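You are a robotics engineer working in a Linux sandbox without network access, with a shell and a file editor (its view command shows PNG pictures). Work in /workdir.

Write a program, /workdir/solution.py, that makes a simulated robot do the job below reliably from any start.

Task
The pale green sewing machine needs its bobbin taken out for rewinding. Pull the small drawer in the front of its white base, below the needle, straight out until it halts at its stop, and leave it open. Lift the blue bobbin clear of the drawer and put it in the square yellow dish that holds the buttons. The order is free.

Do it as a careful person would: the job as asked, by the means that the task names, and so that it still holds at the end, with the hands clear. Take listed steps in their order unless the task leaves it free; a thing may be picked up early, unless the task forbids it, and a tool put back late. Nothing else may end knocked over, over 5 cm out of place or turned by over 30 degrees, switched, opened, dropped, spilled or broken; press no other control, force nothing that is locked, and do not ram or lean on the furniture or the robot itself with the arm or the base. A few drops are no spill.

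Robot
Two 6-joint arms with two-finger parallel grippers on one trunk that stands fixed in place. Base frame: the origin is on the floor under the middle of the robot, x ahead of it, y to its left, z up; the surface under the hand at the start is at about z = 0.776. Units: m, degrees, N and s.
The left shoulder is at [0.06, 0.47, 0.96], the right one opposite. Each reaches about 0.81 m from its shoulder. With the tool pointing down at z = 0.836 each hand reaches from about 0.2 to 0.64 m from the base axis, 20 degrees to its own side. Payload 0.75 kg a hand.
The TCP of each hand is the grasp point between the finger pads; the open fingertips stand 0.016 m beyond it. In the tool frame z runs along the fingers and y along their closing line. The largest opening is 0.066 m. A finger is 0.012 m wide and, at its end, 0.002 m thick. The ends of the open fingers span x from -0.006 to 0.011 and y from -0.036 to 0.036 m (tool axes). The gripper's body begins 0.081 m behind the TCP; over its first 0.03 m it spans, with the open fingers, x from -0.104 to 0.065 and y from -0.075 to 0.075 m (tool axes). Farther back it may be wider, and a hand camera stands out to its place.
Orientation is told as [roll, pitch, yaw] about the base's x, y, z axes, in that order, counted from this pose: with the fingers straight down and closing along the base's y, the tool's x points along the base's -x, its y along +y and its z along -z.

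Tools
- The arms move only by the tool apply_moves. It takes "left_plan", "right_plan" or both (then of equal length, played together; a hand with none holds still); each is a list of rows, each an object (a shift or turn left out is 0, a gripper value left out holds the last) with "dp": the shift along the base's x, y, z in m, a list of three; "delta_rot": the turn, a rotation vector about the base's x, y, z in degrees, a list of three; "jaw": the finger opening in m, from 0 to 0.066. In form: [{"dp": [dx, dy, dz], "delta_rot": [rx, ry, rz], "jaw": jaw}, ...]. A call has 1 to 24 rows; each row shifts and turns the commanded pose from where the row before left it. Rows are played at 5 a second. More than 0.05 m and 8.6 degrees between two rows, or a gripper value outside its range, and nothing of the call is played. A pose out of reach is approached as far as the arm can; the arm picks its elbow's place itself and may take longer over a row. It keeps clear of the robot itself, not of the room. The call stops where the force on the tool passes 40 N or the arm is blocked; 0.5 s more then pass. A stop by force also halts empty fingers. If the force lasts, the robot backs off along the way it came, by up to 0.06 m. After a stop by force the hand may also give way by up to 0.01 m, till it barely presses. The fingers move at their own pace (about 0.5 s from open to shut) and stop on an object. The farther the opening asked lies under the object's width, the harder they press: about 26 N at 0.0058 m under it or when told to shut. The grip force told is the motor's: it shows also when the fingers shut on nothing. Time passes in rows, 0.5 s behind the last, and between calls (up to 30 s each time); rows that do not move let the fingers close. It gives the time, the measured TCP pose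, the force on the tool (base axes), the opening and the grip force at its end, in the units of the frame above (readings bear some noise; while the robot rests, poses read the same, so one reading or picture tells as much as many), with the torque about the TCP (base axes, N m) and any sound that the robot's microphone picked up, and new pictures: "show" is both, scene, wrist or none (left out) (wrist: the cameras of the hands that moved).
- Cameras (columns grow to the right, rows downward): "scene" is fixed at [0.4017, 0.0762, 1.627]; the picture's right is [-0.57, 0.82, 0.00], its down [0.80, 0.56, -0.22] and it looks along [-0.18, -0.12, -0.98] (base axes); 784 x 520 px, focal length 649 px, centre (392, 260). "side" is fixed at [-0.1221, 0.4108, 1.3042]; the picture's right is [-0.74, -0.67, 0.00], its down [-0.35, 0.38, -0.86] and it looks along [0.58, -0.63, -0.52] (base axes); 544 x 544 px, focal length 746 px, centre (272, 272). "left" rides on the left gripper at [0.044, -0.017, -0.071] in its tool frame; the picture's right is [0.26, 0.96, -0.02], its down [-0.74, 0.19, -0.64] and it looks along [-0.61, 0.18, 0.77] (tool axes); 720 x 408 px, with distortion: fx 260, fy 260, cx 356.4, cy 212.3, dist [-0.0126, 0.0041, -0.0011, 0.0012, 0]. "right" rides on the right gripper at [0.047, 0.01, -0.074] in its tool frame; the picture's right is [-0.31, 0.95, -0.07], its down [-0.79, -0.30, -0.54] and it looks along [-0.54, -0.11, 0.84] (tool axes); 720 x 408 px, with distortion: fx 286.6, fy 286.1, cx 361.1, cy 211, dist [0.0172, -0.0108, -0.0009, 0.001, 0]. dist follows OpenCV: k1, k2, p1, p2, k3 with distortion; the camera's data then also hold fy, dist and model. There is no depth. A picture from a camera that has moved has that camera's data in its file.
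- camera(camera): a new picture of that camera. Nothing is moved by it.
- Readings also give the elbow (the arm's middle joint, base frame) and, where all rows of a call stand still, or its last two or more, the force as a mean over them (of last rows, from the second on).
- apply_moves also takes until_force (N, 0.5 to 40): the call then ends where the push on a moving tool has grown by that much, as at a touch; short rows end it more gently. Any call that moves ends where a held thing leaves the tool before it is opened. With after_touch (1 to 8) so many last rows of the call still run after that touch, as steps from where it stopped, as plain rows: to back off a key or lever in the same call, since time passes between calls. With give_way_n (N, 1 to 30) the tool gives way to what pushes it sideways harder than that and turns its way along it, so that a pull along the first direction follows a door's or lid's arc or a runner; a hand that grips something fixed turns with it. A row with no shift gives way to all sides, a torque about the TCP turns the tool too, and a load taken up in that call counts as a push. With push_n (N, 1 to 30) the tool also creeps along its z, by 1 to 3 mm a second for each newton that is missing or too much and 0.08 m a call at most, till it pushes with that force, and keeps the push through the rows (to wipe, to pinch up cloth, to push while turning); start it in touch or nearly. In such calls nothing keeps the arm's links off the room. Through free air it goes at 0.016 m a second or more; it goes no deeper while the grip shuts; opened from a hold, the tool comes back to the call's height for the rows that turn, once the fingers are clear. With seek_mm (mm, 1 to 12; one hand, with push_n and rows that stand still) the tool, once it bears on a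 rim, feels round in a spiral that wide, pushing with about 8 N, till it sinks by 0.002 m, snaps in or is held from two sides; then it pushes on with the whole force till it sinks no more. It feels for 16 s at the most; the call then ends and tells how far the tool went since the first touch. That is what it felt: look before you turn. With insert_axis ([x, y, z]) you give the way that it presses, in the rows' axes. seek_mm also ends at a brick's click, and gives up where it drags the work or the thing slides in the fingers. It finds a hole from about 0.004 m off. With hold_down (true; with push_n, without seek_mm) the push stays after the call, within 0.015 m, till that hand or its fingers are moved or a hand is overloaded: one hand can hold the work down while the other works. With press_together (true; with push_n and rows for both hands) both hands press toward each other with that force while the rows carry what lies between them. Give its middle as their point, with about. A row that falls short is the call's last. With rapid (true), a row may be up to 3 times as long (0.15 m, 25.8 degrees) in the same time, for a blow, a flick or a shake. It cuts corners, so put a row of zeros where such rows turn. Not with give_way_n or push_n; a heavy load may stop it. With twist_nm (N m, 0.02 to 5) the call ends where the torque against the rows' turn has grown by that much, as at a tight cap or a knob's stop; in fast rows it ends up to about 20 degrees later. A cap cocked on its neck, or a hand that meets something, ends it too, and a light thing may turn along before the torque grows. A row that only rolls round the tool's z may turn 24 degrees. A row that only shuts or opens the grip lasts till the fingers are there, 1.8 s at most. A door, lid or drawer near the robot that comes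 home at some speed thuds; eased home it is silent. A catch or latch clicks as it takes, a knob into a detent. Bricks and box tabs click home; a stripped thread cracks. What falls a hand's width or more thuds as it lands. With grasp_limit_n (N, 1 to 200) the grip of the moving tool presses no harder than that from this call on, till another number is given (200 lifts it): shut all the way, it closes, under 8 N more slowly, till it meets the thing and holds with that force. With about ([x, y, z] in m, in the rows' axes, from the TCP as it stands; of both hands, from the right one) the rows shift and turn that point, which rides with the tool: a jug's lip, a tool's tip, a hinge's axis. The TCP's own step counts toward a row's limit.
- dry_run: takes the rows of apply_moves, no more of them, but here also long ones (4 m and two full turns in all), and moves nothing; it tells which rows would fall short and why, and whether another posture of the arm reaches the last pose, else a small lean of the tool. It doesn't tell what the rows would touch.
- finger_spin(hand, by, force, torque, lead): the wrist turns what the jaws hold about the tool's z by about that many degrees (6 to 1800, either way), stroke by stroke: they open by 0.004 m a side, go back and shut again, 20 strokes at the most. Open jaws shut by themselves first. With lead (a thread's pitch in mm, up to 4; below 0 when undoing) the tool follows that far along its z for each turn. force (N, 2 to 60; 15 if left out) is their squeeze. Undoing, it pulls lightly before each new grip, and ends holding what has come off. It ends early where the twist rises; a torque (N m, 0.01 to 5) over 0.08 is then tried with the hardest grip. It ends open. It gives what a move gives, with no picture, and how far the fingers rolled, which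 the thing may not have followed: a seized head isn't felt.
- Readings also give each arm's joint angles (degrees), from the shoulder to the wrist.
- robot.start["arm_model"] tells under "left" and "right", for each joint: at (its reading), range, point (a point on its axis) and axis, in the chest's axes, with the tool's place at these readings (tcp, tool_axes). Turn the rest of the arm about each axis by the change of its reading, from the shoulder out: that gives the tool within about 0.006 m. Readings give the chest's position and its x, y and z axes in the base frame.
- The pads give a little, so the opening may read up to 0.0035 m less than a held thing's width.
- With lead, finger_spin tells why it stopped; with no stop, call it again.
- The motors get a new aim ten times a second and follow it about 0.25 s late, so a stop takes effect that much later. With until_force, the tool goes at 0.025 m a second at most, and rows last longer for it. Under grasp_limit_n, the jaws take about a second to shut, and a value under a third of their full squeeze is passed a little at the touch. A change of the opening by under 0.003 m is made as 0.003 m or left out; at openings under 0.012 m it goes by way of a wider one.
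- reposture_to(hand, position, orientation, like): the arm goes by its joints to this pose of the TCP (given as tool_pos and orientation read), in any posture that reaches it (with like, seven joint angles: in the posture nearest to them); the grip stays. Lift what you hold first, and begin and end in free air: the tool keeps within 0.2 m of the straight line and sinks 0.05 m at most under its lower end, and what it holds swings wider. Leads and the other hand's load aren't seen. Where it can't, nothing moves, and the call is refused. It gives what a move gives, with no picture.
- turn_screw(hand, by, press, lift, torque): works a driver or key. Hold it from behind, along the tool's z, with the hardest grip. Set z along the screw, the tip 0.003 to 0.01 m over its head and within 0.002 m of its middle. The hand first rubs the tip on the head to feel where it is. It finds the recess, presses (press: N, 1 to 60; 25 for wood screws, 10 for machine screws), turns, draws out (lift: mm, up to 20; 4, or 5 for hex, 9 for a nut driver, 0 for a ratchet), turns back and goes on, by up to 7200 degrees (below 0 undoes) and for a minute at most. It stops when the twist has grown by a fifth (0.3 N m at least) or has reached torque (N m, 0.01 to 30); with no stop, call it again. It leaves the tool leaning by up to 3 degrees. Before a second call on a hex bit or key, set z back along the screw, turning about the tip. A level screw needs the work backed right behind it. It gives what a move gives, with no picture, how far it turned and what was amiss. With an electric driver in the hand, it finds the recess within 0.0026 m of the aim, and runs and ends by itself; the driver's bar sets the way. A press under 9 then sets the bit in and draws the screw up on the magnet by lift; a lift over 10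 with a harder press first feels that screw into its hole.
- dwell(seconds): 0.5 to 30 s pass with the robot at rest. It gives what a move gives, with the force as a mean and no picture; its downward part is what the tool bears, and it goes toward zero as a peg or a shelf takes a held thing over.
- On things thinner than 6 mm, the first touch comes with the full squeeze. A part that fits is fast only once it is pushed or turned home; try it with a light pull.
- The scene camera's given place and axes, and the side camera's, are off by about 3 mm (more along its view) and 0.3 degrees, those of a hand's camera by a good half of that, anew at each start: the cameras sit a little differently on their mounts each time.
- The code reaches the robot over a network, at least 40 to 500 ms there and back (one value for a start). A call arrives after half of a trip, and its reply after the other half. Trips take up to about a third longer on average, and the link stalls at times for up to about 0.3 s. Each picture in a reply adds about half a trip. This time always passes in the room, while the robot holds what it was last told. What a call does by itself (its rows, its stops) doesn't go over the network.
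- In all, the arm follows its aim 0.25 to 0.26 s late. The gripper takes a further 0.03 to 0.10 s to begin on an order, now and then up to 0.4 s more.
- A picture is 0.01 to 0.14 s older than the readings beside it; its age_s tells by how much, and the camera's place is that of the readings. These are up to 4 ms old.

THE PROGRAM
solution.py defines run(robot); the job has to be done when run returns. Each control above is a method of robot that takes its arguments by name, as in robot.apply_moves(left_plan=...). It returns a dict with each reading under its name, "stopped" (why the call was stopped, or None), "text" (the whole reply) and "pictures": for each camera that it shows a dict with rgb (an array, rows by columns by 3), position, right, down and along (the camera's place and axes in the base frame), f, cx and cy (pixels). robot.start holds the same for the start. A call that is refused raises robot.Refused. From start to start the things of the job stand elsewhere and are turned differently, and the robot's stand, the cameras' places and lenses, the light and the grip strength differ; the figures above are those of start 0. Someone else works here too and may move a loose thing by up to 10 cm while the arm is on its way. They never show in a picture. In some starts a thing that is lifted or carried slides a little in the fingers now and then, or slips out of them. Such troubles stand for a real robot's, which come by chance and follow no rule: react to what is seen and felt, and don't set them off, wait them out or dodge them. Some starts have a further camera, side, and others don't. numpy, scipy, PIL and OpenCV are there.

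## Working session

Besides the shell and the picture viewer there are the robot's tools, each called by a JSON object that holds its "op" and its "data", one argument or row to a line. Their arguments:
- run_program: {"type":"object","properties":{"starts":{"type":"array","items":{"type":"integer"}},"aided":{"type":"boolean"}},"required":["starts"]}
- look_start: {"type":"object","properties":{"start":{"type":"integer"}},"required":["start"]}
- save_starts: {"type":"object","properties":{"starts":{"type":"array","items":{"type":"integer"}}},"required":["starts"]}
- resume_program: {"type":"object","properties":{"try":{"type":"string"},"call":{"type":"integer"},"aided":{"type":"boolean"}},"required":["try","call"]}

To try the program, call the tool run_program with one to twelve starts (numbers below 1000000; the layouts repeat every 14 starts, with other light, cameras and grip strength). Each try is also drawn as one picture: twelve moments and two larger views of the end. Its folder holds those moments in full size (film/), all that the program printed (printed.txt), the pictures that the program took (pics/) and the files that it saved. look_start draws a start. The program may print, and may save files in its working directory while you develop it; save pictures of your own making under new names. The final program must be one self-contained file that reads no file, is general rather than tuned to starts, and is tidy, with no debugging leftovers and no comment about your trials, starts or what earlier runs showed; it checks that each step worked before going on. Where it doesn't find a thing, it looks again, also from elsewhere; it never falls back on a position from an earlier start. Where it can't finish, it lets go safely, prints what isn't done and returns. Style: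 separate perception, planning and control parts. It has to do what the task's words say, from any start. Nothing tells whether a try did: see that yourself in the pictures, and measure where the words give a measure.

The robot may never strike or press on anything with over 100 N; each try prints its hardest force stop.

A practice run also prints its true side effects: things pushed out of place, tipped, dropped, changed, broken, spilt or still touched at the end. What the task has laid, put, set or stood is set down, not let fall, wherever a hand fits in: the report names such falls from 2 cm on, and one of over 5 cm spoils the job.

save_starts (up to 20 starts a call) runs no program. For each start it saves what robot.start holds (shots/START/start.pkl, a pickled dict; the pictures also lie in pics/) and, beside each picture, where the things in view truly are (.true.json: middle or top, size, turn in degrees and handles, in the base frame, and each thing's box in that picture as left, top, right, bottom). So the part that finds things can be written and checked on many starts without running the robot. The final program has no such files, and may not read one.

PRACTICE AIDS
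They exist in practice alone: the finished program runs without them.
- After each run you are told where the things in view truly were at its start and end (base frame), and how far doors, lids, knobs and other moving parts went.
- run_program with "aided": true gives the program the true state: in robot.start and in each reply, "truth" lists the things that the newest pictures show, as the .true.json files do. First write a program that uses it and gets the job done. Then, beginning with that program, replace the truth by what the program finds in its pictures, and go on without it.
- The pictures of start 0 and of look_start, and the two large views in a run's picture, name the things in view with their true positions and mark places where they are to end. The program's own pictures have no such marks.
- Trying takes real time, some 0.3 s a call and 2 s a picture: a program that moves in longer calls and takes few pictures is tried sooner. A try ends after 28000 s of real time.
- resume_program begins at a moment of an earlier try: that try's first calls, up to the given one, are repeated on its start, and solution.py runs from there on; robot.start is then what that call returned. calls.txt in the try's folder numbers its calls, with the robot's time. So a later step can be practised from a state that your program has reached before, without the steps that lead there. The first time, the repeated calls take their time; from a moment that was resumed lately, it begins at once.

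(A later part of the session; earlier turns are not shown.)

```bash
cd /workdir && cat dev/src/60_plan.py; cat dev/rec.py; cat dev/lg.sh; cat dev/ed.py
```

```text
@dataclass
class Grip:
    """A tool pose at which to shut the fingers, from which opening, and on what width."""
    tool: np.ndarray
    jaw: float
    width: float
    merit: float


@dataclass
class Sighting:
    """Points for a hand camera to look at, from about this far and this slant off the vertical."""
    points: np.ndarray
    distance: float
    slant: float


class Terrain:
    """The heights of things around a place, onto which fingers can be lowered."""

    CELL = 0.5 * MM
    MARGINS = mm(0.5, 2, 3.5)

    def __init__(self, scene, place):
        steps = np.arange(-200, 201) * self.CELL
        self.corner = place[:2] + steps[0]
        places = place + grid(steps, steps, [0])
        heights = np.maximum(scene.relief(places), scene.floor(places) + 0.7 * MM)
        heights = np.float32(heights.reshape(len(steps), -1))
        self.layers = [cv2.dilate(heights, np.ones((size, size)))
                       for size in 2 * np.int32(np.round(self.MARGINS / self.CELL)) + 1]

    def rests(self, tools, cloud):
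        """For each of the margins, the poses lowered until the cloud of tool points bears on it."""
        points = carried(tools, cloud)
        cells = np.int32(np.round((points[..., :2] - self.corner) / self.CELL))
        cells = tuple(np.moveaxis(np.clip(cells, 0, len(self.layers[0]) - 1), -1, 0))
        rests = np.array([tools] * len(self.layers))
        rests[..., 2, 3] -= [(points[..., 2] - layer[cells]).min(1) for layer in self.layers]
        return rests


def bite(tools, bobbin, width):
    """Over what length the worse placed finger would bear on the bobbin at each pose."""
    by_its_rims = width > BOBBIN_HEIGHT
    line = np.outer(np.linspace(-0.48, 0.48, 24) * BOBBIN_HEIGHT, bobbin.axis if by_its_rims else UP)
    lengths = []
    for side in (-1, 1):
        touch = bobbin.middle + side * width / 2 * unit(tools[:, :3, 1] * [1, 1, 0])
        x, _, z = np.moveaxis(((touch - tools[:, :3, 3])[:, None] + line) @ tools[:, :3, :3], -1, 0)
        far, near = (finger_points(side, width, TIP[2] - z, edge, 0)[..., 0] for edge in (0, 1))
        covered = ramp(TIP[2] - z, 0, 0.3 * MM) * ramp(np.minimum(x - far, near - x), 0, 3 * MM)
        lengths.append(covered.mean(1) * BOBBIN_HEIGHT)
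    return np.min(lengths, 0)


def shutting_cloud(jaw, width):
    """The open fingers, and the way that their ends take as they shut."""
    return np.vstack([finger_cloud(jaw)] + [finger_ends(w) for w in np.linspace(width, jaw, 5)])


class Planner:
    """Chooses poses and ways for one hand that it can reach without touching anything.

    Merits are counted like millimetres of clearance.
    """

    def __init__(self, kinematics, bearing, mount, scene):
        self.kinematics, self.bearing, self.mount, self.scene = kinematics, bearing, mount, scene
        self.body = body_cloud(mount)

    def strain(self, tools):
        """Zero for poses that the arm takes with ease, infinite for those it can't take."""
        joints, stretch = self.kinematics.solve(self.bearing.read(tools))
        able = (stretch < 0.98) & self.kinematics.within_limits(joints, 8 * DEG)
        cost = 5 * ramp(stretch, 0.9, 0.98) ** 2 + 5 * ramp(joints[:, 4], 30 * DEG, 12 * DEG)
        return np.where(able & (joints[:, 4] > 12 * DEG), cost, np.inf)

    def gap(self, tools, cloud, handle=True):
        """The clearance between a cloud of tool points and what stands on the table."""
        drawer = self.scene.drawer() + [drawn(HANDLE, self.scene.extension)] * handle
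        gap = gap_to(MACHINE + FITTINGS + drawer, tools, cloud)
        dish = self.scene.dish
        if dish:
            gap = np.minimum(gap, gap_to(dish.walls(), inverse(dish.frame) @ tools, cloud))
        return gap

    def body_gap(self, tools):
        """The clearance of the hand behind its fingers, also from the table and the trunk."""
        return np.min([self.gap(tools, self.body),
                       (carried(tools, self.body)[..., 2].min(1) + 5 * MM) / 4,
                       gap_to([TRUNK], self.bearing.read(tools), self.body) - 10 * MM], 0)

    def unseen(self, eyes, points):
        """For each eye, the share of the points that the machine hides from it."""
        return hidden(eyes[:, None], points, self.scene.screens()).mean(1)

    def shortlist(self, tools, merit, offsets):
        """The best of the poses, with their merits, that the arm also takes at these offsets."""
        merit = merit - np.max([self.strain(pose(offset) @ tools) for offset in offsets], 0)
        order = np.argsort(-merit)[:np.clip(np.isfinite(merit).sum(), 1, 1200)]
        return tools[order], merit[order]

    def choose(self, tools, merit, offsets):
        """The best pose at whose offsets the hand has room, or None, and its merit."""
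        room = np.min([self.body_gap(pose(offset) @ tools) for offset in offsets], 0)
        merit = np.where(room > 5 * MM, merit - 6 * ramp(room, 15 * MM, 5 * MM), -np.inf)
        return (tools[merit.argmax()] if np.isfinite(merit.max()) else None), merit.max()

    def handle_grip(self, by_its_bar):
        """A grip across the handle's two legs, or a firmer one with a finger behind its bar."""
        handle = drawn(HANDLE, self.scene.extension)
        if by_its_bar:
            width, jaw = 5 * MM, 17 * MM
            rotations, (_, pitch, roll) = attitudes([-90, 90], range(-50, 51, 5), range(-24, 25, 3))
            tools = placed(rotations, PAD, [handle[0, 0] + width / 2, 0, 23 * MM])
            merit = -0.03 * np.abs(pitch) - 0.1 * np.abs(roll)
        else:
            width, jaw = 2 * handle[1, 1], 62 * MM
            rotations, (_, pitch, roll) = attitudes([0], range(20, 56, 5), range(-15, 16, 3))
            tools = placed(rotations, TIP - mm(5, 0, 0), [handle[1, 0] - 6 * MM, 0, 20 * MM])
            merit = -0.1 * np.abs(pitch - 30) - 0.4 * np.abs(roll)
        offsets = [UP * 0, UP * 20 * MM, OUTWARD * (DRAWER_TRAVEL - self.scene.extension + 15 * MM)]
        tools, merit = self.shortlist(tools, merit, offsets)
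        merit += np.minimum(self.gap(tools, finger_cloud(jaw), handle=False) / MM - 5, 0)
        tool, merit = self.choose(tools, merit, offsets)
        return Grip(tool, jaw, width, merit)

    def bobbin_grip(self, bobbin, tool):
        """The grip that gets most of the bobbin between the fingers, with least turn from tool."""
        if bobbin.upright:
            ways = [(np.arange(-180, 180, 7.5), 2 * BOBBIN_RADIUS)]
        else:
            along = np.degrees(np.arctan2(bobbin.axis[1], bobbin.axis[0]))
            headings = grid([along, along + 180], [-10, 0, 10]).sum(1)
            ways = [(headings, 2 * BOBBIN_RADIUS), (headings + 90, BOBBIN_HEIGHT)]
        terrain = Terrain(self.scene, bobbin.middle)
        return max((self.grip_at(bobbin, tool, terrain, PAD + [aside, 0, 0], *way)
                    for way in ways for aside in mm(0, -2, 2, -4.5, 4.5)), key=lambda grip: grip.merit)

    def grip_at(self, bobbin, tool, terrain, pad, headings, width):
        """The best grip that has this point of the fingers over the bobbin's middle."""
        rotations, (_, pitch, roll) = attitudes(headings, range(-45, 46, 5), range(-12, 13, 4))
        tools = placed(rotations, pad, bobbin.middle)
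        eyes = (raised(tools, 25 * MM) @ self.mount)[:, :3, 3]
        blind = self.unseen(eyes, bobbin.middle + circle(4) * 6 * MM + UP * 5 * MM)
        merit = -((pitch / 30) ** 2 + (roll / 8) ** 2 + ((pad - PAD)[0] / (2.2 * MM)) ** 2
                  + 6 * blind + 0.5 * turn_angles(tools, tool) + self.dish_strain(rotations))
        offsets = [UP * 0, UP * 50 * MM]
        tools, merit = self.shortlist(tools, merit, offsets)
        jaw = width + 7 * MM
        rests = terrain.rests(tools, shutting_cloud(jaw, width))
        bites = np.array([bite(rest, bobbin, width) for rest in rests]) / MM
        merit += np.interp(bites, [0, 2.5, 4, 7, 11], [-24, -12, -9, -2, 0]).mean(0)
        tool, merit = self.choose(rests[0], np.where(bites[0] > 0.5, merit, -np.inf), offsets)
        while tool is not None and jaw < width + 18 * MM:
            wider = terrain.rests(tool[None], shutting_cloud(jaw + 2 * MM, width))[-1, 0]
            if wider[2, 3] > tool[2, 3] + 0.5 * MM:
                break
            jaw += 2 * MM
        return Grip(tool, jaw, width, merit)

    def seat(self, grip, bobbin):
        """The shift that takes the bobbin to where in the tray the fingers can get deepest."""
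        places = grid(np.arange(-42, -15) * MM, [0], bobbin.middle[2:])
        tools = placed(np.array([grip.tool[:3, :3]] * len(places)), PAD, places)
        rests = Terrain(self.scene, bobbin.middle).rests(tools, finger_cloud(grip.width + 7 * MM))
        heights = rests[..., 2, 3].mean(0)
        return places[heights < heights.min() + 0.3 * MM].mean(0) - bobbin.middle

    def dish_strain(self, rotations):
        """A cost for grips whose lean would not do for reaching the dish."""
        if not self.scene.dish:
            return 0.0
        lean = np.arccos(np.clip(-rotations[:, 2, 2], -1, 1)) + 16 * DEG
        kinematics = self.kinematics
        arm = apply(self.scene.frame, self.scene.dish.middle + UP * 50 * MM) - kinematics.shoulder
        hand = np.linalg.norm(PAD - kinematics.wrist_in_tool)
        reach = np.hypot(np.hypot(*arm[:2]) - hand * np.sin(lean), arm[2] + hand * np.cos(lean))
        return np.maximum(reach / (kinematics.upper + kinematics.lower) - 0.9, 0) * 100

    def release_pose(self, tool, held, place):
        """The pose that sets the held bobbin (given in the tool frame) on a place, or None."""
        spin, lean_x, lean_y = grid(np.arange(-180, 180, 10), *[np.arange(-24, 25, 6)] * 2).T
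        turns = Rotation.from_euler("zxy", np.c_[spin, lean_x, lean_y], degrees=True).as_matrix()
        rotations = turns @ tool[:3, :3]
        upright = np.minimum(np.abs(rotations @ held.axis)[:, 2], 1)
        depth = upright * BOBBIN_HEIGHT / 2 + np.sqrt(1 - upright ** 2) * BOBBIN_RADIUS
        tools = placed(rotations, held.middle, place + np.outer(depth, UP))
        askew = np.minimum(np.arccos(upright), np.arcsin(upright)) / DEG
        merit = -np.abs(spin) / 40 - askew / 3 - np.hypot(lean_x, lean_y) / 20
        merit[carried(tools, finger_ends(20 * MM))[..., 2].min(1) < place[2] - 3 * MM] = -np.inf
        offsets = [UP * 0, UP * 45 * MM]
        tools, merit = self.shortlist(tools, merit, offsets)
        room = self.gap(tools, finger_cloud(30 * MM)) / MM
        return self.choose(tools, merit + np.where(room > 0, np.minimum(room - 8, 0), -np.inf),
                           offsets)[0]

    def stopovers(self):
        """Free places on the table between dish and drawer, the nearest to the dish first."""
        places = np.linspace([-60 * MM, self.scene.dish.middle[1], 0], [-60 * MM, 0, 0], 16)
        around = places[:, None] + grid(*[np.arange(-26, 27, 2) * MM] * 2, [0])
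        return places[self.scene.relief(around).max(1) == 0]

    def viewpoint(self, tool, sighting, earlier=()):
        """A pose from which the camera has that sighting, away from earlier eyes; or None."""
        rotations, _ = attitudes(range(-180, 180, 15), range(-50, 51, 10), range(-30, 31, 15))
        sight = unit(TIP - mm(8, 0, 0) - self.mount[:3, 3])
        tools = placed(rotations, self.mount[:3, 3] + sighting.distance * sight,
                       sighting.points.mean(0))
        eyes = (tools @ self.mount)[:, :3, 3]
        slant = np.arccos(np.clip(-(rotations @ sight)[:, 2], -1, 1))
        merit = (-np.abs(slant - sighting.slant) / (8 * DEG) - 2 * turn_angles(tools, tool)
                 - 20 * self.unseen(eyes, sighting.points))
        for eye in earlier:
            merit -= 8 * ramp(np.linalg.norm(eyes - eye, axis=1), 0.5 * sighting.distance, 0)
        merit[carried(tools, finger_ends(JAW_OPEN))[..., 2].min(1) < 55 * MM] = -np.inf
        tools, merit = self.shortlist(tools, merit, [UP * 0])
        merit[self.gap(tools, finger_cloud(JAW_OPEN)) < 14 * MM] = -np.inf
        return self.choose(tools, merit, [UP * 0])[0]

    def line(self, start, goal, shares):
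        """Poses along a straight line, turning as the joints would."""
        first, last = self.kinematics.solve(self.bearing.read(np.array([start, goal])))[0]
        tools = np.array([self.bearing.true(self.kinematics.forward(first + share * (last - first)))
                          for share in shares])
        return placed(tools[:, :3, :3], PAD,
                      np.outer(1 - shares, apply(start, PAD)) + np.outer(shares, apply(goal, PAD)))

    def route(self, start, goal, cloud, climb_cost):
        """The corners of a short and roomy way between two poses in free air, or None."""
        def room(tools):
            return np.minimum(self.gap(tools, cloud), self.body_gap(tools))

        def lengths(tools):
            return np.linalg.norm(np.diff(carried(np.array(tools), PAD[None])[:, 0], axis=0), axis=1)

        def tightness(corners):
            tools = np.vstack([self.line(a, b, np.linspace(0, 1, 25))
                               for a, b in zip(corners, corners[1:])])
            joints, stretch = self.kinematics.solve(self.bearing.read(tools))
            if (stretch.max() > 0.99 or not self.kinematics.within_limits(joints, 3 * DEG).all()
                    or np.abs(np.diff(joints, axis=0)).max() > 25 * DEG):
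                return np.inf
            gaps = room(tools)
            if gaps.min() < min(gaps[0] - MM, gaps[-1] - MM, 9 * MM):
                return np.inf
            return 4 * lengths(tools) @ ramp(gaps[1:], 14 * MM, 2 * MM) ** 2

        halfway = self.line(start, goal, np.array([0.5]))[0]
        ways = [(0.0, [start, goal])]
        for detour in grid(mm(0, 15, -15, -40, -90), mm(0, -25, -50, 50), mm(0, 8, 25, 70, 130)):
            for vias in ([halfway], [goal], [start], [start, goal]):
                corners = [start] + [shifted(via, detour) for via in vias] + [goal]
                ways.append((lengths(corners).sum() + climb_cost * detour[2], corners))
        best, least = None, np.inf
        for cost, corners in sorted(ways, key=lambda way: way[0]):
            if cost > least - 5 * MM:
                break
            cost = max(cost, lengths(corners).sum()) + tightness(corners)
            if cost < least:
                best, least = corners[1:], cost
        return best


# ---- dev only: recording and logging
import pickle as _pk, time as _time, traceback as _tb
_LOG=open('log.txt','w'); _REC=[]; _ST={'truth':{},'n':0,'job':None}; _VIEWS=[]
def _p(*a): print('%3d'%_ST['n'],*a,file=_LOG,flush=True)
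def _v(x,k=1000): return '('+' '.join('%.1f'%(a*k) for a in x)+')'
def _ang(T):
    if T is None: return 'None'
    a=Rotation.from_matrix(T[:3,:3]@POINTING_DOWN).as_euler('ZXY',degrees=True); return 'h%.0f p%.0f r%.0f'%(a[0],-a[2],a[1])
class _Robot:
    def __init__(s,r): s._r=r; s.start=r.start; s.Refused=r.Refused; s._truth(r.start)
    def _truth(s,r):
        for t in r.get('truth') or []:
            if 'centre' in t and t['name']!='sewing button':
                old=_ST['truth'].get(t['name']); _ST['truth'][t['name']]=t
                if old and t['name'] not in('fitted bobbin','sewing machine bobbin drawer') and np.linalg.norm(np.subtract(old['centre'],t['centre']))>.004: _p('!! MOVED',t['name'],old['centre'],t['centre'])
    def __getattr__(s,n):
        def f(**k):
            _ST['n']+=1
            try: r=getattr(s._r,n)(**k)
            except s.Refused as e: _p('!! REFUSED',n,e); _REC.append((n,k,str(e))); raise
            _REC.append((n,k,r)); s._truth(r)
            if n!='camera': _ST['last']=r
            if r.get('stopped'): _p('!! STOPPED',r['stopped'])
            odd=[l for l in r['text'].split('\n') if not l.startswith(('left','right','time','chest'))or 'short' in l]
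            odd=[l for l in odd if 'so far' not in l]
            if odd and n!='camera': _p('!! TEXT',odd)
            return r
        return f
def _wrap(owner,name,after):
    f=owner[name] if isinstance(owner,dict) else getattr(owner,name)
    def g(*a,**k):
        r=f(*a,**k)
        try: after(r,*a,**k)
        except Exception: _p('logerr',name,_tb.format_exc())
        return r
    if isinstance(owner,dict): owner[name]=g
    else: setattr(owner,name,g)
def _trueM():
    T=_ST['truth']
    if 'M' not in _ST:
        REF={'sewing machine':(0.095,-0.1243),'sewing machine start button':(0.037,-0.2443),'sewing machine power switch':(0.030,-0.2993),'sewing machine bobbin winder':(0.107,-0.2593),'sewing machine needle bar':(0.089,0),'sewing machine hand wheel':(0.101,-0.3433),'sewing machine presser foot':(0.110,0.0427)}
        n=[k for k in REF if k in T]; A=np.array([REF[k] for k in n]); B=np.array([T[k]['centre'][:2] for k in n])
        a=(A-A.mean(0))@[1,1j]; b=(B-B.mean(0))@[1,1j]; th=np.angle((b*a.conj()).sum())
        M=pose([0,0,T['sewing machine']['foot_top_z'][0]],turn(UP*th)); M[:2,3]=B.mean(0)-M[:2,:2]@A.mean(0)
        if 'sewing machine needle bar' not in T: return M
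        _ST['M']=M
    return _ST['M']
def _t(name):
    t=_ST['truth'].get(name)
    if not t: return ''
    return 'TRUE '+('%.1f'%(t['now']*1000) if 'now' in t else _v(apply(inverse(_trueM()),t['centre']))+' tilt %s'%t.get('tilt'))
def _force(a): return _v(_ST['last'][a.name+'_ft_force'],1)
_wrap(Hand,'go',lambda r,h,g,*a,**k:_p('  go',h.arm.name[0],_v(apply(g,PAD)),_ang(g),'miss',_v(h.miss(g)),'jaw %.1f'%(h.arm.jaw*1000),'' if k.get('free',True) else 'contact'))
_wrap(Arm,'urge',lambda r,a,o,**k:_p('  urge',_v(o),'->',_v(apply(_ST['crew'].hand.tool,PAD)) if _ST['crew'].hand else '',_force(a)))
for _n in('shut','open_by'): _wrap(Arm,_n,lambda r,a,*x,_n=_n:_p('  %s %s -> %.1f'%(_n,x,a.jaw*1000),_ST['last'][a.name+'_gripper_force'],_v(_ST['crew'].hand.place)))
def _pic(v,h): _ST['before']=h.tool; v.n=_ST['n']; _VIEWS.append((v,dict(n=v.n,exp=v.frame,hand=h.arm.name,jaw=h.arm.jaw,mount=h.mount,truth=dict(_ST['truth']),e=h.scene.extension,dish=h.scene.dish and (h.scene.dish.frame,h.scene.dish.side)))); _p('picture',_t('fitted bobbin'))
_wrap(Hand,'picture',_pic)
def _fix(vs,j,frame):
    for i,v in enumerate(vs): v.n=_ST['n']-len(vs)+1+i; _VIEWS.append((v,dict(n=v.n,exp=v.frame,hand=j.fixed_cameras[i],truth=dict(_ST['truth']),e=j.scene.extension if j.scene else 0,dish=j.scene and j.scene.dish and (j.scene.dish.frame,j.scene.dish.side))))
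_wrap(Crew,'fixed_views',_fix)
_wrap(Hand,'take_bearings',lambda r,h,v,**k:_p('bearings',r,'q %.2f'%getattr(v,'quality',-1),'ext %.1f'%(h.scene.extension*1000),_t('sewing machine bobbin drawer'),'jump',_v(h.miss(_ST['before'])),_v(difference(h.tool,_ST['before'])[3:],57.3)))
_b=lambda r: r and '%s %s c%.2f'%(_v(r.middle),'up' if r.upright else _v(r.axis,1),r.certainty)
_wrap(globals(),'find_bobbin_near',lambda r,*a,**k:_p('bobbin',_b(r),_t('fitted bobbin')))
_wrap(globals(),'suspect_bobbins',lambda r,*a,**k:_p('suspects',[_b(x) for x in r],_t('fitted bobbin')))
_wrap(globals(),'bite',lambda r,*a:len(r)==1 and _ST['crew'].hand and np.allclose(a[0][0],_ST['crew'].hand.tool) and _p('bite %.1f'%(r[0]*1000)))
_wrap(globals(),'find_dish',lambda r,*a,**k:_p('dish',r and (_v(r.middle),_v(r.free_spot),'c%.2f'%r.certainty),_t('button saucer')))
_wrap(globals(),'locate_machine',lambda r,*a,**k:_p('machine',None if r is None else (_v(r[:3,3]),'err',_v(difference(r,_trueM())*[1,1,1,.0573,.0573,.0573]) if _ST['truth'] else '')))
for _n in('bobbin_grip','handle_grip'): _wrap(Planner,_n,lambda r,p,*a,_n=_n,**k:_p(_n,'LR'[int(p.kinematics.shoulder[1]<0)],_ang(r.tool),'jaw %.1f merit %.1f'%(r.jaw*1000,r.merit)))
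_wrap(Job,'__init__',lambda r,j,*a:_ST.update(job=j,crew=j.crew))
_wrap(Job,'next_step',lambda r,j:_p('==',r.__name__))
_run=run; _print=print
def print(*a,**k):
    if 'file' not in k: _p('>>',*a)
    _print(*a,**k)
def run(robot):
    t=_time.process_time()
    try: _run(_Robot(robot))
    finally:
        _p('cpu %.0f'%(_time.process_time()-t),[np.degrees(a.learnt).round(1).tolist() for a in _ST['crew'].arms])
        _pk.dump(dict(start=robot.start,rec=_REC,M=_ST.get('M'),views=[dict(d,frame=v.frame,free=np.packbits(v.free>.99,axis=1)) for v,d in _VIEWS]),open('rec.pkl','wb'))
#!/bin/bash
# lg.sh RUN START from to : log lines for calls from..to
awk -v a=$3 -v b=$4 '$1+0>=a && $1+0<=b && $1 ~ /^[0-9]+$/' /workdir/runs/$1_start$2/log.txt | grep -v "handle_grip\|logerr\|bite 0.0" | sed 's/ tilt 0//; s/-0\.0/0/g; s/ jaw / j/; s/contact/c/; s/bearings True/B/; s/TRUE/T/; s/  */ /g' | cut -c1-140
def rep(f,a,b,n=1):
    f='/workdir/dev/src/'+f; s=open(f).read(); assert s.count(a)>=1,('missing',a[:60]); assert n==0 or s.count(a)==n,('count',s.count(a),a[:60]); open(f,'w').write(s.replace(a,b))
def between(f,a,b,new):
    f='/workdir/dev/src/'+f; s=open(f).read(); i=s.index(a); j=s.index(b,i+1) if b else len(s); open(f,'w').write(s[:i]+new+s[j:])
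```

```bash
cd /workdir && cat dev/src/20_machine.py dev/src/30_dish.py
```

```text
# --------------------------------------------------------------------------------------
# Perception: the machine and its drawer
# --------------------------------------------------------------------------------------

def line_edge(eye, a, b, outward, channel, part, rounding=0.0, pitch=0.014):
    """A straight edge sampled about evenly as seen from the eye; a rounded one by its axis."""
    along = unit(b - a)
    dense = np.linspace(a, b, 400)
    seen_length = np.cumsum(np.linalg.norm(np.diff(unit(dense - eye), axis=0), axis=1))
    count = max(int(seen_length[-1] / pitch), 1)
    points = dense[np.searchsorted(seen_length, (np.arange(count) + 0.5) / count * seen_length[-1])]
    across = unit(np.cross(along, a - eye))
    across = across * np.sign(across @ outward)
    return Edge(points + rounding * across, along, across, channel, part)


def box_silhouette(eye, box, rounding, channel, part, pitch):
    core = box + np.array([[rounding], [-rounding]])
    edges = []
    for axis, i, j in ((0, 1, 2), (1, 2, 0), (2, 0, 1)):
        for end_i, end_j in itertools.product((0, 1), repeat=2):
            a, outward = core[0].copy(), np.zeros(3)
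            a[i], a[j] = core[end_i, i], core[end_j, j]
            outward[i], outward[j] = 2 * end_i - 1, 2 * end_j - 1
            facing = (eye - a) * outward > rounding
            if facing[i] != facing[j]:
                b = a.copy()
                b[axis] = core[1, axis]
                edges.append(line_edge(eye, a, b, outward, channel, part, rounding, pitch))
    return edges


def handle_silhouette(eye, box):
    """Both sides of the bent wire that fills the box."""
    radius = (box[1, 2] - box[0, 2]) / 2
    corner = np.array([box[0, 0] + radius, box[1, 1] - radius, box[:, 2].mean()])
    bend = corner + HANDLE_BEND * (circle(16)[4:9] + [1, -1, 0])
    half = np.vstack([np.linspace([box[1, 0], *corner[1:]], bend[0], 8)[2:-1], bend,
                      np.linspace(bend[-1], corner * [1, 0, 1], 7)[1:-1]])
    wire = np.vstack([half, half[::-1] * [1, -1, 1]])
    along = unit(np.gradient(wire, axis=0))
    across = unit(np.cross(along, wire - eye))
    return [Edge(wire + side * radius * across, along, side * across, paleness, "handle")
            for side in (-1, 1)]


def unhidden(eye, edges, boxes, margin, against_table=False):
    """The edges without the points behind a box, and if asked also those in front of one."""
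    boxes = [box + np.array([[-margin], [margin]]) for box in boxes]
    depth = 3.0 if against_table else 1.0
    return [edge.only(~hidden(eye, eye + depth * (edge.points - eye), boxes)) for edge in edges]


def machine_outline(eye, extension, pitch=0.014):
    """The edges of the base and of the drawer that can be seen from the eye."""
    plate, handle, tray = (drawn(box, extension) for box in (PLATE, HANDLE, TRAY))
    margin = 0.012 * np.linalg.norm(eye)
    edges = unhidden(eye, box_silhouette(eye, BASE, BASE_ROUNDING, paleness, "base", pitch * 1.5),
                     [COLUMN, BEAM, HEAD, *FITTINGS, plate, handle, tray], margin)
    edges += unhidden(eye, box_silhouette(eye, plate, PLATE_ROUNDING, greenness, "plate", pitch),
                      [handle, BASE + [[2 * margin], [0]], HEAD], margin)
    if -eye[0] > 0.3 * eye[2]:
        lintel = line_edge(eye, MOUTH[1] * [1, -0.9, 1], MOUTH[1] * [1, 0.9, 1], -UP, lightness,
                           "base", pitch=pitch)
        edges += unhidden(eye, [lintel], [plate], 0.8 * margin)
    if np.linalg.norm(eye) < 0.3:
        rims = [line_edge(eye, np.array([tray[0, 0], y, tray[1, 2]]),
                          np.array([tray[1, 0], y, tray[1, 2]]), np.array([0, y, 0]), greyness,
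                          "tray", pitch=pitch) for y in tray[:, 1]]
        edges += unhidden(eye, rims + handle_silhouette(eye, handle), [BASE, plate], margin,
                          against_table=True)
    return Outline(edges)


class MachineSearch:
    """Scores placings of the pale machine on the wooden table in one view."""

    def __init__(self, view):
        def filled(box, *counts):
            return grid(*(np.linspace(low + 12 * MM, high - 12 * MM, count)
                          for low, high, count in zip(*box, counts)))
        self.view = view
        self.white = grid(mm(10, 28), np.arange(-320, 81, 26) * MM, mm(55))
        self.green = np.vstack([filled(COLUMN, 2, 2, 4), filled(BEAM, 2, 7, 2)])
        self.rest = np.vstack([filled(BASE, 3, 7, 2), grid(mm(-25), mm(-15, -5, 5, 15), mm(24))])
        self.table = np.vstack([grid(mm(-18, -50), np.arange(-350, 111, 20) * MM, [0]),
                                grid(np.arange(0, 191, 20) * MM, mm(-354, 104, 130), [0]),
                                grid(mm(215), np.arange(-350, 111, 40) * MM, [0])])
        coloured = np.maximum(ramp(warmth(view.rgb), 0.3, 0.42), ramp(warmth(view.rgb), -0.25, -0.4))
        pale = (1 - coloured) * ramp(view.rgb.mean(-1), 70, 120)
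        green = np.clip(log_ratio(view.rgb, 1, 0), -0.2, 0.2)
        self.maps = cv2.GaussianBlur(
            (np.dstack([pale, coloured, pale * green]) * view.free[..., None]).astype(np.float32),
            (0, 0), 2)

    def score(self, frames):
        def read(points):
            placed = points @ frames[:, :3, :3].transpose(0, 2, 1) + frames[:, None, :3, 3]
            return self.view.lookup(self.maps, self.view.project(placed)).sum(1).T
        eye = apply(inverse(frames[len(frames) // 2]), self.view.eye)
        white, green = read(self.white), read(self.green)
        body = white + green + read(self.rest)
        table = read(self.table[~hidden(eye, self.table, MACHINE)])
        tint = green[2] / (green[0] + 1) - white[2] / (white[0] + 1)
        return (body[0] - 3 * body[1] + table[1] - 2 * table[0]
                + 2 * ramp(tint, 0, 0.08) * np.minimum(white[0], green[0]))


def locate_machine(views):
    """The machine's frame from views whose poses are in the base frame, or None."""
    searches = [MachineSearch(view) for view in views]

    def frame_of(x):
        return pose(x[:3], turn(UP * x[3]))

    def best_near(centre, offsets):
        candidates = centre + offsets
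        frames = np.tile(np.eye(4), (len(candidates), 1, 1))
        frames[:, :3, 3] = candidates[:, :3]
        frames[:, :3, :3] = Rotation.from_rotvec(candidates[:, 3:] * UP).as_matrix()
        score = sum(search.score(frames) for search in searches)
        return score.max(), candidates[score.argmax()]

    def fit_edges(view, guess):
        outline = machine_outline(apply(inverse(frame_of(guess)), view.eye), 0.0, pitch=0.005)
        step, on_edge, _ = outline.fit(
            view, lambda x: view.project(apply(frame_of(guess + x), outline.points)), np.zeros(4),
            np.r_[mm(20, 20, 6), 4 * DEG], (24, 18, 13, 9, 6, 4, 3, 3),
            inverse(frame_of(guess)) @ view.frame)
        return guess + step, on_edge.sum()

    steps = mm(-50, -25, 0, 25, 50)
    coarse = grid(steps, steps, [0], np.arange(-32, 33, 8) * DEG)
    fine = grid(np.arange(-18, 19, 6) * MM, np.arange(-30, 31, 6) * MM, [0],
                np.arange(-6, 7, 2) * DEG)
    cells = grid(np.arange(0.3, 0.7, 0.125), np.arange(-0.625, 0.88, 0.125), [TABLE_HEIGHT], [0])
    rough = sorted((best_near(cell, coarse) for cell in cells), key=lambda r: -r[0])[:4]
    score, guess = max((best_near(x, fine) for _, x in rough), key=lambda r: r[0])
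    fits, counts = zip(*(fit_edges(view, guess) for view in views))
    if score < 50 or max(counts) < 25:
        return None
    return frame_of(np.average(fits, 0, np.square(counts)))


def register(view, extensions, spread):
    """Fits a hand camera's pose and the drawer's extension to the machine in the view.

    spread holds how far the camera's place, its turn and the nearest of the extensions may
    be off. Corrects the view's pose and gives the extension, or None if the drawer isn't seen.
    """
    spreads = np.repeat(spread, (3, 3, 1))
    expected = view.frame
    radius = 2.2 * view.focal[0] * np.hypot(spread[1], spread[0] / np.linalg.norm(view.eye))
    shifts = grid(*[np.arange(-(radius // 4), radius // 4 + 1) * 4] * 2)

    def rough_steps(extension):
        outline = machine_outline(expected[:3, 3], extension)
        pixels, normals = view.project(outline.points, expected), outline.normals(view, expected)
        score = np.where(outline.part == "plate", 2, 1) @ outline.support(
            view, pixels[:, None] + shifts, normals, 4)
        for _ in range(3):
            shift = shifts[score.argmax()]
            score[np.linalg.norm(shifts - shift, axis=1) < 14] = 0
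            yield np.r_[0, 0, 0, expected[:3, :3] @ [shift[1], -shift[0], 0] / view.focal[0], 0]

    def fit(extension, step):
        for reaches in ((16, 11, 7, 5), (4, 2.5, 2.5)):
            camera = nudged(expected, step)
            outline = machine_outline(camera[:3, 3], extension + step[6])
            sliding = outline.part != "base"
            points = outline.points - np.outer(sliding, OUTWARD * step[6])
            step, on_edge, shown = outline.fit(
                view, lambda x: view.project(points + np.outer(sliding, OUTWARD * x[6]),
                                             nudged(expected, x)),
                step, spreads / 2, reaches, camera)
        share = min(on_edge.sum() / max(shown.sum(), 60),
                    on_edge[sliding].sum() / max(shown[sliding].sum(), 40))
        return share * on_edge.sum(), share, step, extension + step[6]

    _, share, step, extension = max((fit(e, step) for e in extensions for step in rough_steps(e)),
                                    key=lambda result: result[0])
    view.quality = share
    if share < 0.55:
        return None
    view.frame = nudged(expected, step)
    return extension


# --------------------------------------------------------------------------------------
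# Perception: the dish
# --------------------------------------------------------------------------------------

@dataclass
class Dish:
    frame: np.ndarray
    side: float
    certainty: float = 0.0
    free_spot: np.ndarray = None

    @property
    def middle(self):
        return self.frame[:3, 3]

    def walls(self):
        """Its four walls as boxes in its own frame."""
        outside = np.array([[-self.side / 2] * 2 + [0], [self.side / 2] * 2 + [DISH_HEIGHT]])
        return walls(outside, outside + [[DISH_WALL], [-DISH_WALL]])

    def holds(self, points):
        return np.abs(apply(inverse(self.frame), points)[..., :2]).max(-1) < self.side / 2


def spot_dish(view):
    """The placing of the dish on the table that best explains the yellow in the view."""
    cell = 4 * MM
    xs, ys = (np.arange(low, high, cell) for low, high in WORK_AREA.T)
    places = grid(xs, ys, [0]).reshape(len(xs), len(ys), 3)

    def from_above(points):
        colours, shown = view.colours(points)
        shown[shown] = ~hidden(view.eye, points[shown], MACHINE + [DRAWER_SPACE])
        yellow = np.maximum(yellowness(colours), 0) * ramp(warmth(colours), 0.3, 0.5)
        return np.float32(np.dstack([yellow, shown]))

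    def at(offset, image):
        shift = np.array([[1, 0, -offset[1] / cell], [0, 1, -offset[0] / cell]])
        return cv2.warpAffine(image, shift, image.shape[1::-1])

    def evidence(image, outward):
        """For a wall at each place: its support, whether it shows, its yellow and the square."""
        inner, outer = at(outward * -6 * MM, image), at(outward * 6 * MM, image)
        yellow, shown = inner[..., :1], inner[..., 1:] + outer[..., 1:] > 1.9
        edge = ramp(yellow - outer[..., :1], 0.04, 0.16) * ramp(yellow, 0.08, 0.18)
        return np.dstack([edge - 0.35, shown, yellow, yellow ** 2]) * shown

    def best_placing(yaw, side, evidences):
        support, shown, yellow, square = np.moveaxis(sum(
            at(side * (outward / 2 + share * np.cross(UP, outward)), image)
            for outward, image in evidences for share in np.linspace(-0.4, 0.4, 8)) / 8, -1, 0)
        uneven = np.sqrt(np.maximum(square * shown / (yellow ** 2 + 1e-6) - 1, 0))
        score = support * ramp(uneven, 0.7, 0.15)
        return Dish(pose(places.reshape(-1, 3)[score.argmax()], turn(UP * yaw)), side, score.max())

    foot, rim = from_above(places), from_above(places + UP * DISH_HEIGHT)
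    spots = []
    for yaw in np.arange(0, 90, 9) * DEG:
        evidences = [(outward, np.where((view.eye - places) @ outward[:, None] > 0,
                                        evidence(foot, outward), evidence(rim, outward)))
                     for outward in circle(4) @ turn(UP * yaw).T]
        spots += [best_placing(yaw, DISH_SIDE * scale, evidences) for scale in (0.92, 1, 1.08)]
    return surest(spots)


def fit_dish(view, dish, known):
    """Fits the dish's place, turn and size to its outline, or gives None if that doesn't fit."""
    edges = []
    shares = np.linspace(-0.42, 0.42, 25)
    for outward in circle(4) @ dish.frame[:3, :3].T:
        along = np.cross(UP, outward)
        foot = dish.middle + dish.side * (outward / 2 + np.outer(shares, along))
        height = 0 if outward @ (view.eye - foot[0]) > 0 else DISH_HEIGHT
        edges.append(Edge(foot + UP * height, along, outward, yellowness))
    outline = Outline(edges)
    side, doubt = (known.side, 0.012) if known else (DISH_SIDE, 0.04)
    local = apply(inverse(dish.frame), outline.points) * [side / dish.side, side / dish.side, 1]
    zoom = max(0.8 * MM * view.focal[0] / np.linalg.norm(view.eye - dish.middle), 1)

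    def frame_of(x):
        return nudged(dish.frame, np.r_[x[:3], UP * x[3]])

    x, on_edge, shown = outline.fit(
        view, lambda x: view.project(apply(frame_of(x), local * (1 + x[4]))),
        np.r_[0, 0, 0, 0, dish.side / side - 1], np.r_[mm(8, 8, 1), 6 * DEG, doubt / 4],
        zoom * np.array([14, 10, 7, 5, 4]), tolerance=2.5 * zoom)
    shown &= ~hidden(view.eye, outline.points, MACHINE + [DRAWER_SPACE])
    each_way = (on_edge & shown).reshape(2, 2, -1).sum((0, 2))
    view.dbg = each_way.sum(), shown.sum(), each_way.min(), frame_of(x)[:3, 3]
    if each_way.min() < 4 or each_way.sum() < max(0.7 * shown.sum(), 25):
        return None
    return Dish(frame_of(x), side * (1 + x[4]), on_edge.mean())


def find_dish(view, known=None):
    """The yellow dish with things in it, with a free place on its floor, or None.

    An earlier finding, if known, tells its size.
    """
    rough = spot_dish(view)
    dish = fit_dish(view, rough, known) if rough.certainty > 0.55 else None
    if dish is None:
        return None
    steps = np.arange(-38, 39) * MM
    local = grid(steps, steps, [DISH_FLOOR]).reshape(len(steps), -1, 3)
    colours, shown = view.colours(apply(dish.frame, local + UP * BUTTON_HEIGHT / 2))
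    if shown.mean() < 0.3:
        return None
    yellow = yellowness(colours)
    taken = shown & (yellow < 0.4 * np.percentile(yellow[shown], 70))
    if not 0.02 < taken[shown].mean() < 0.6:
        return None
    room = np.minimum(cv2.distanceTransform(np.uint8(~taken), cv2.DIST_L2, 5) * MM, 18 * MM)
    off_middle = np.linalg.norm(local[..., :2], axis=-1)
    merit = np.where(off_middle < 30 * MM, room - 0.4 * off_middle, -1)
    dish.free_spot = apply(dish.frame, local.reshape(-1, 3)[merit.argmax()])
    return dish
```

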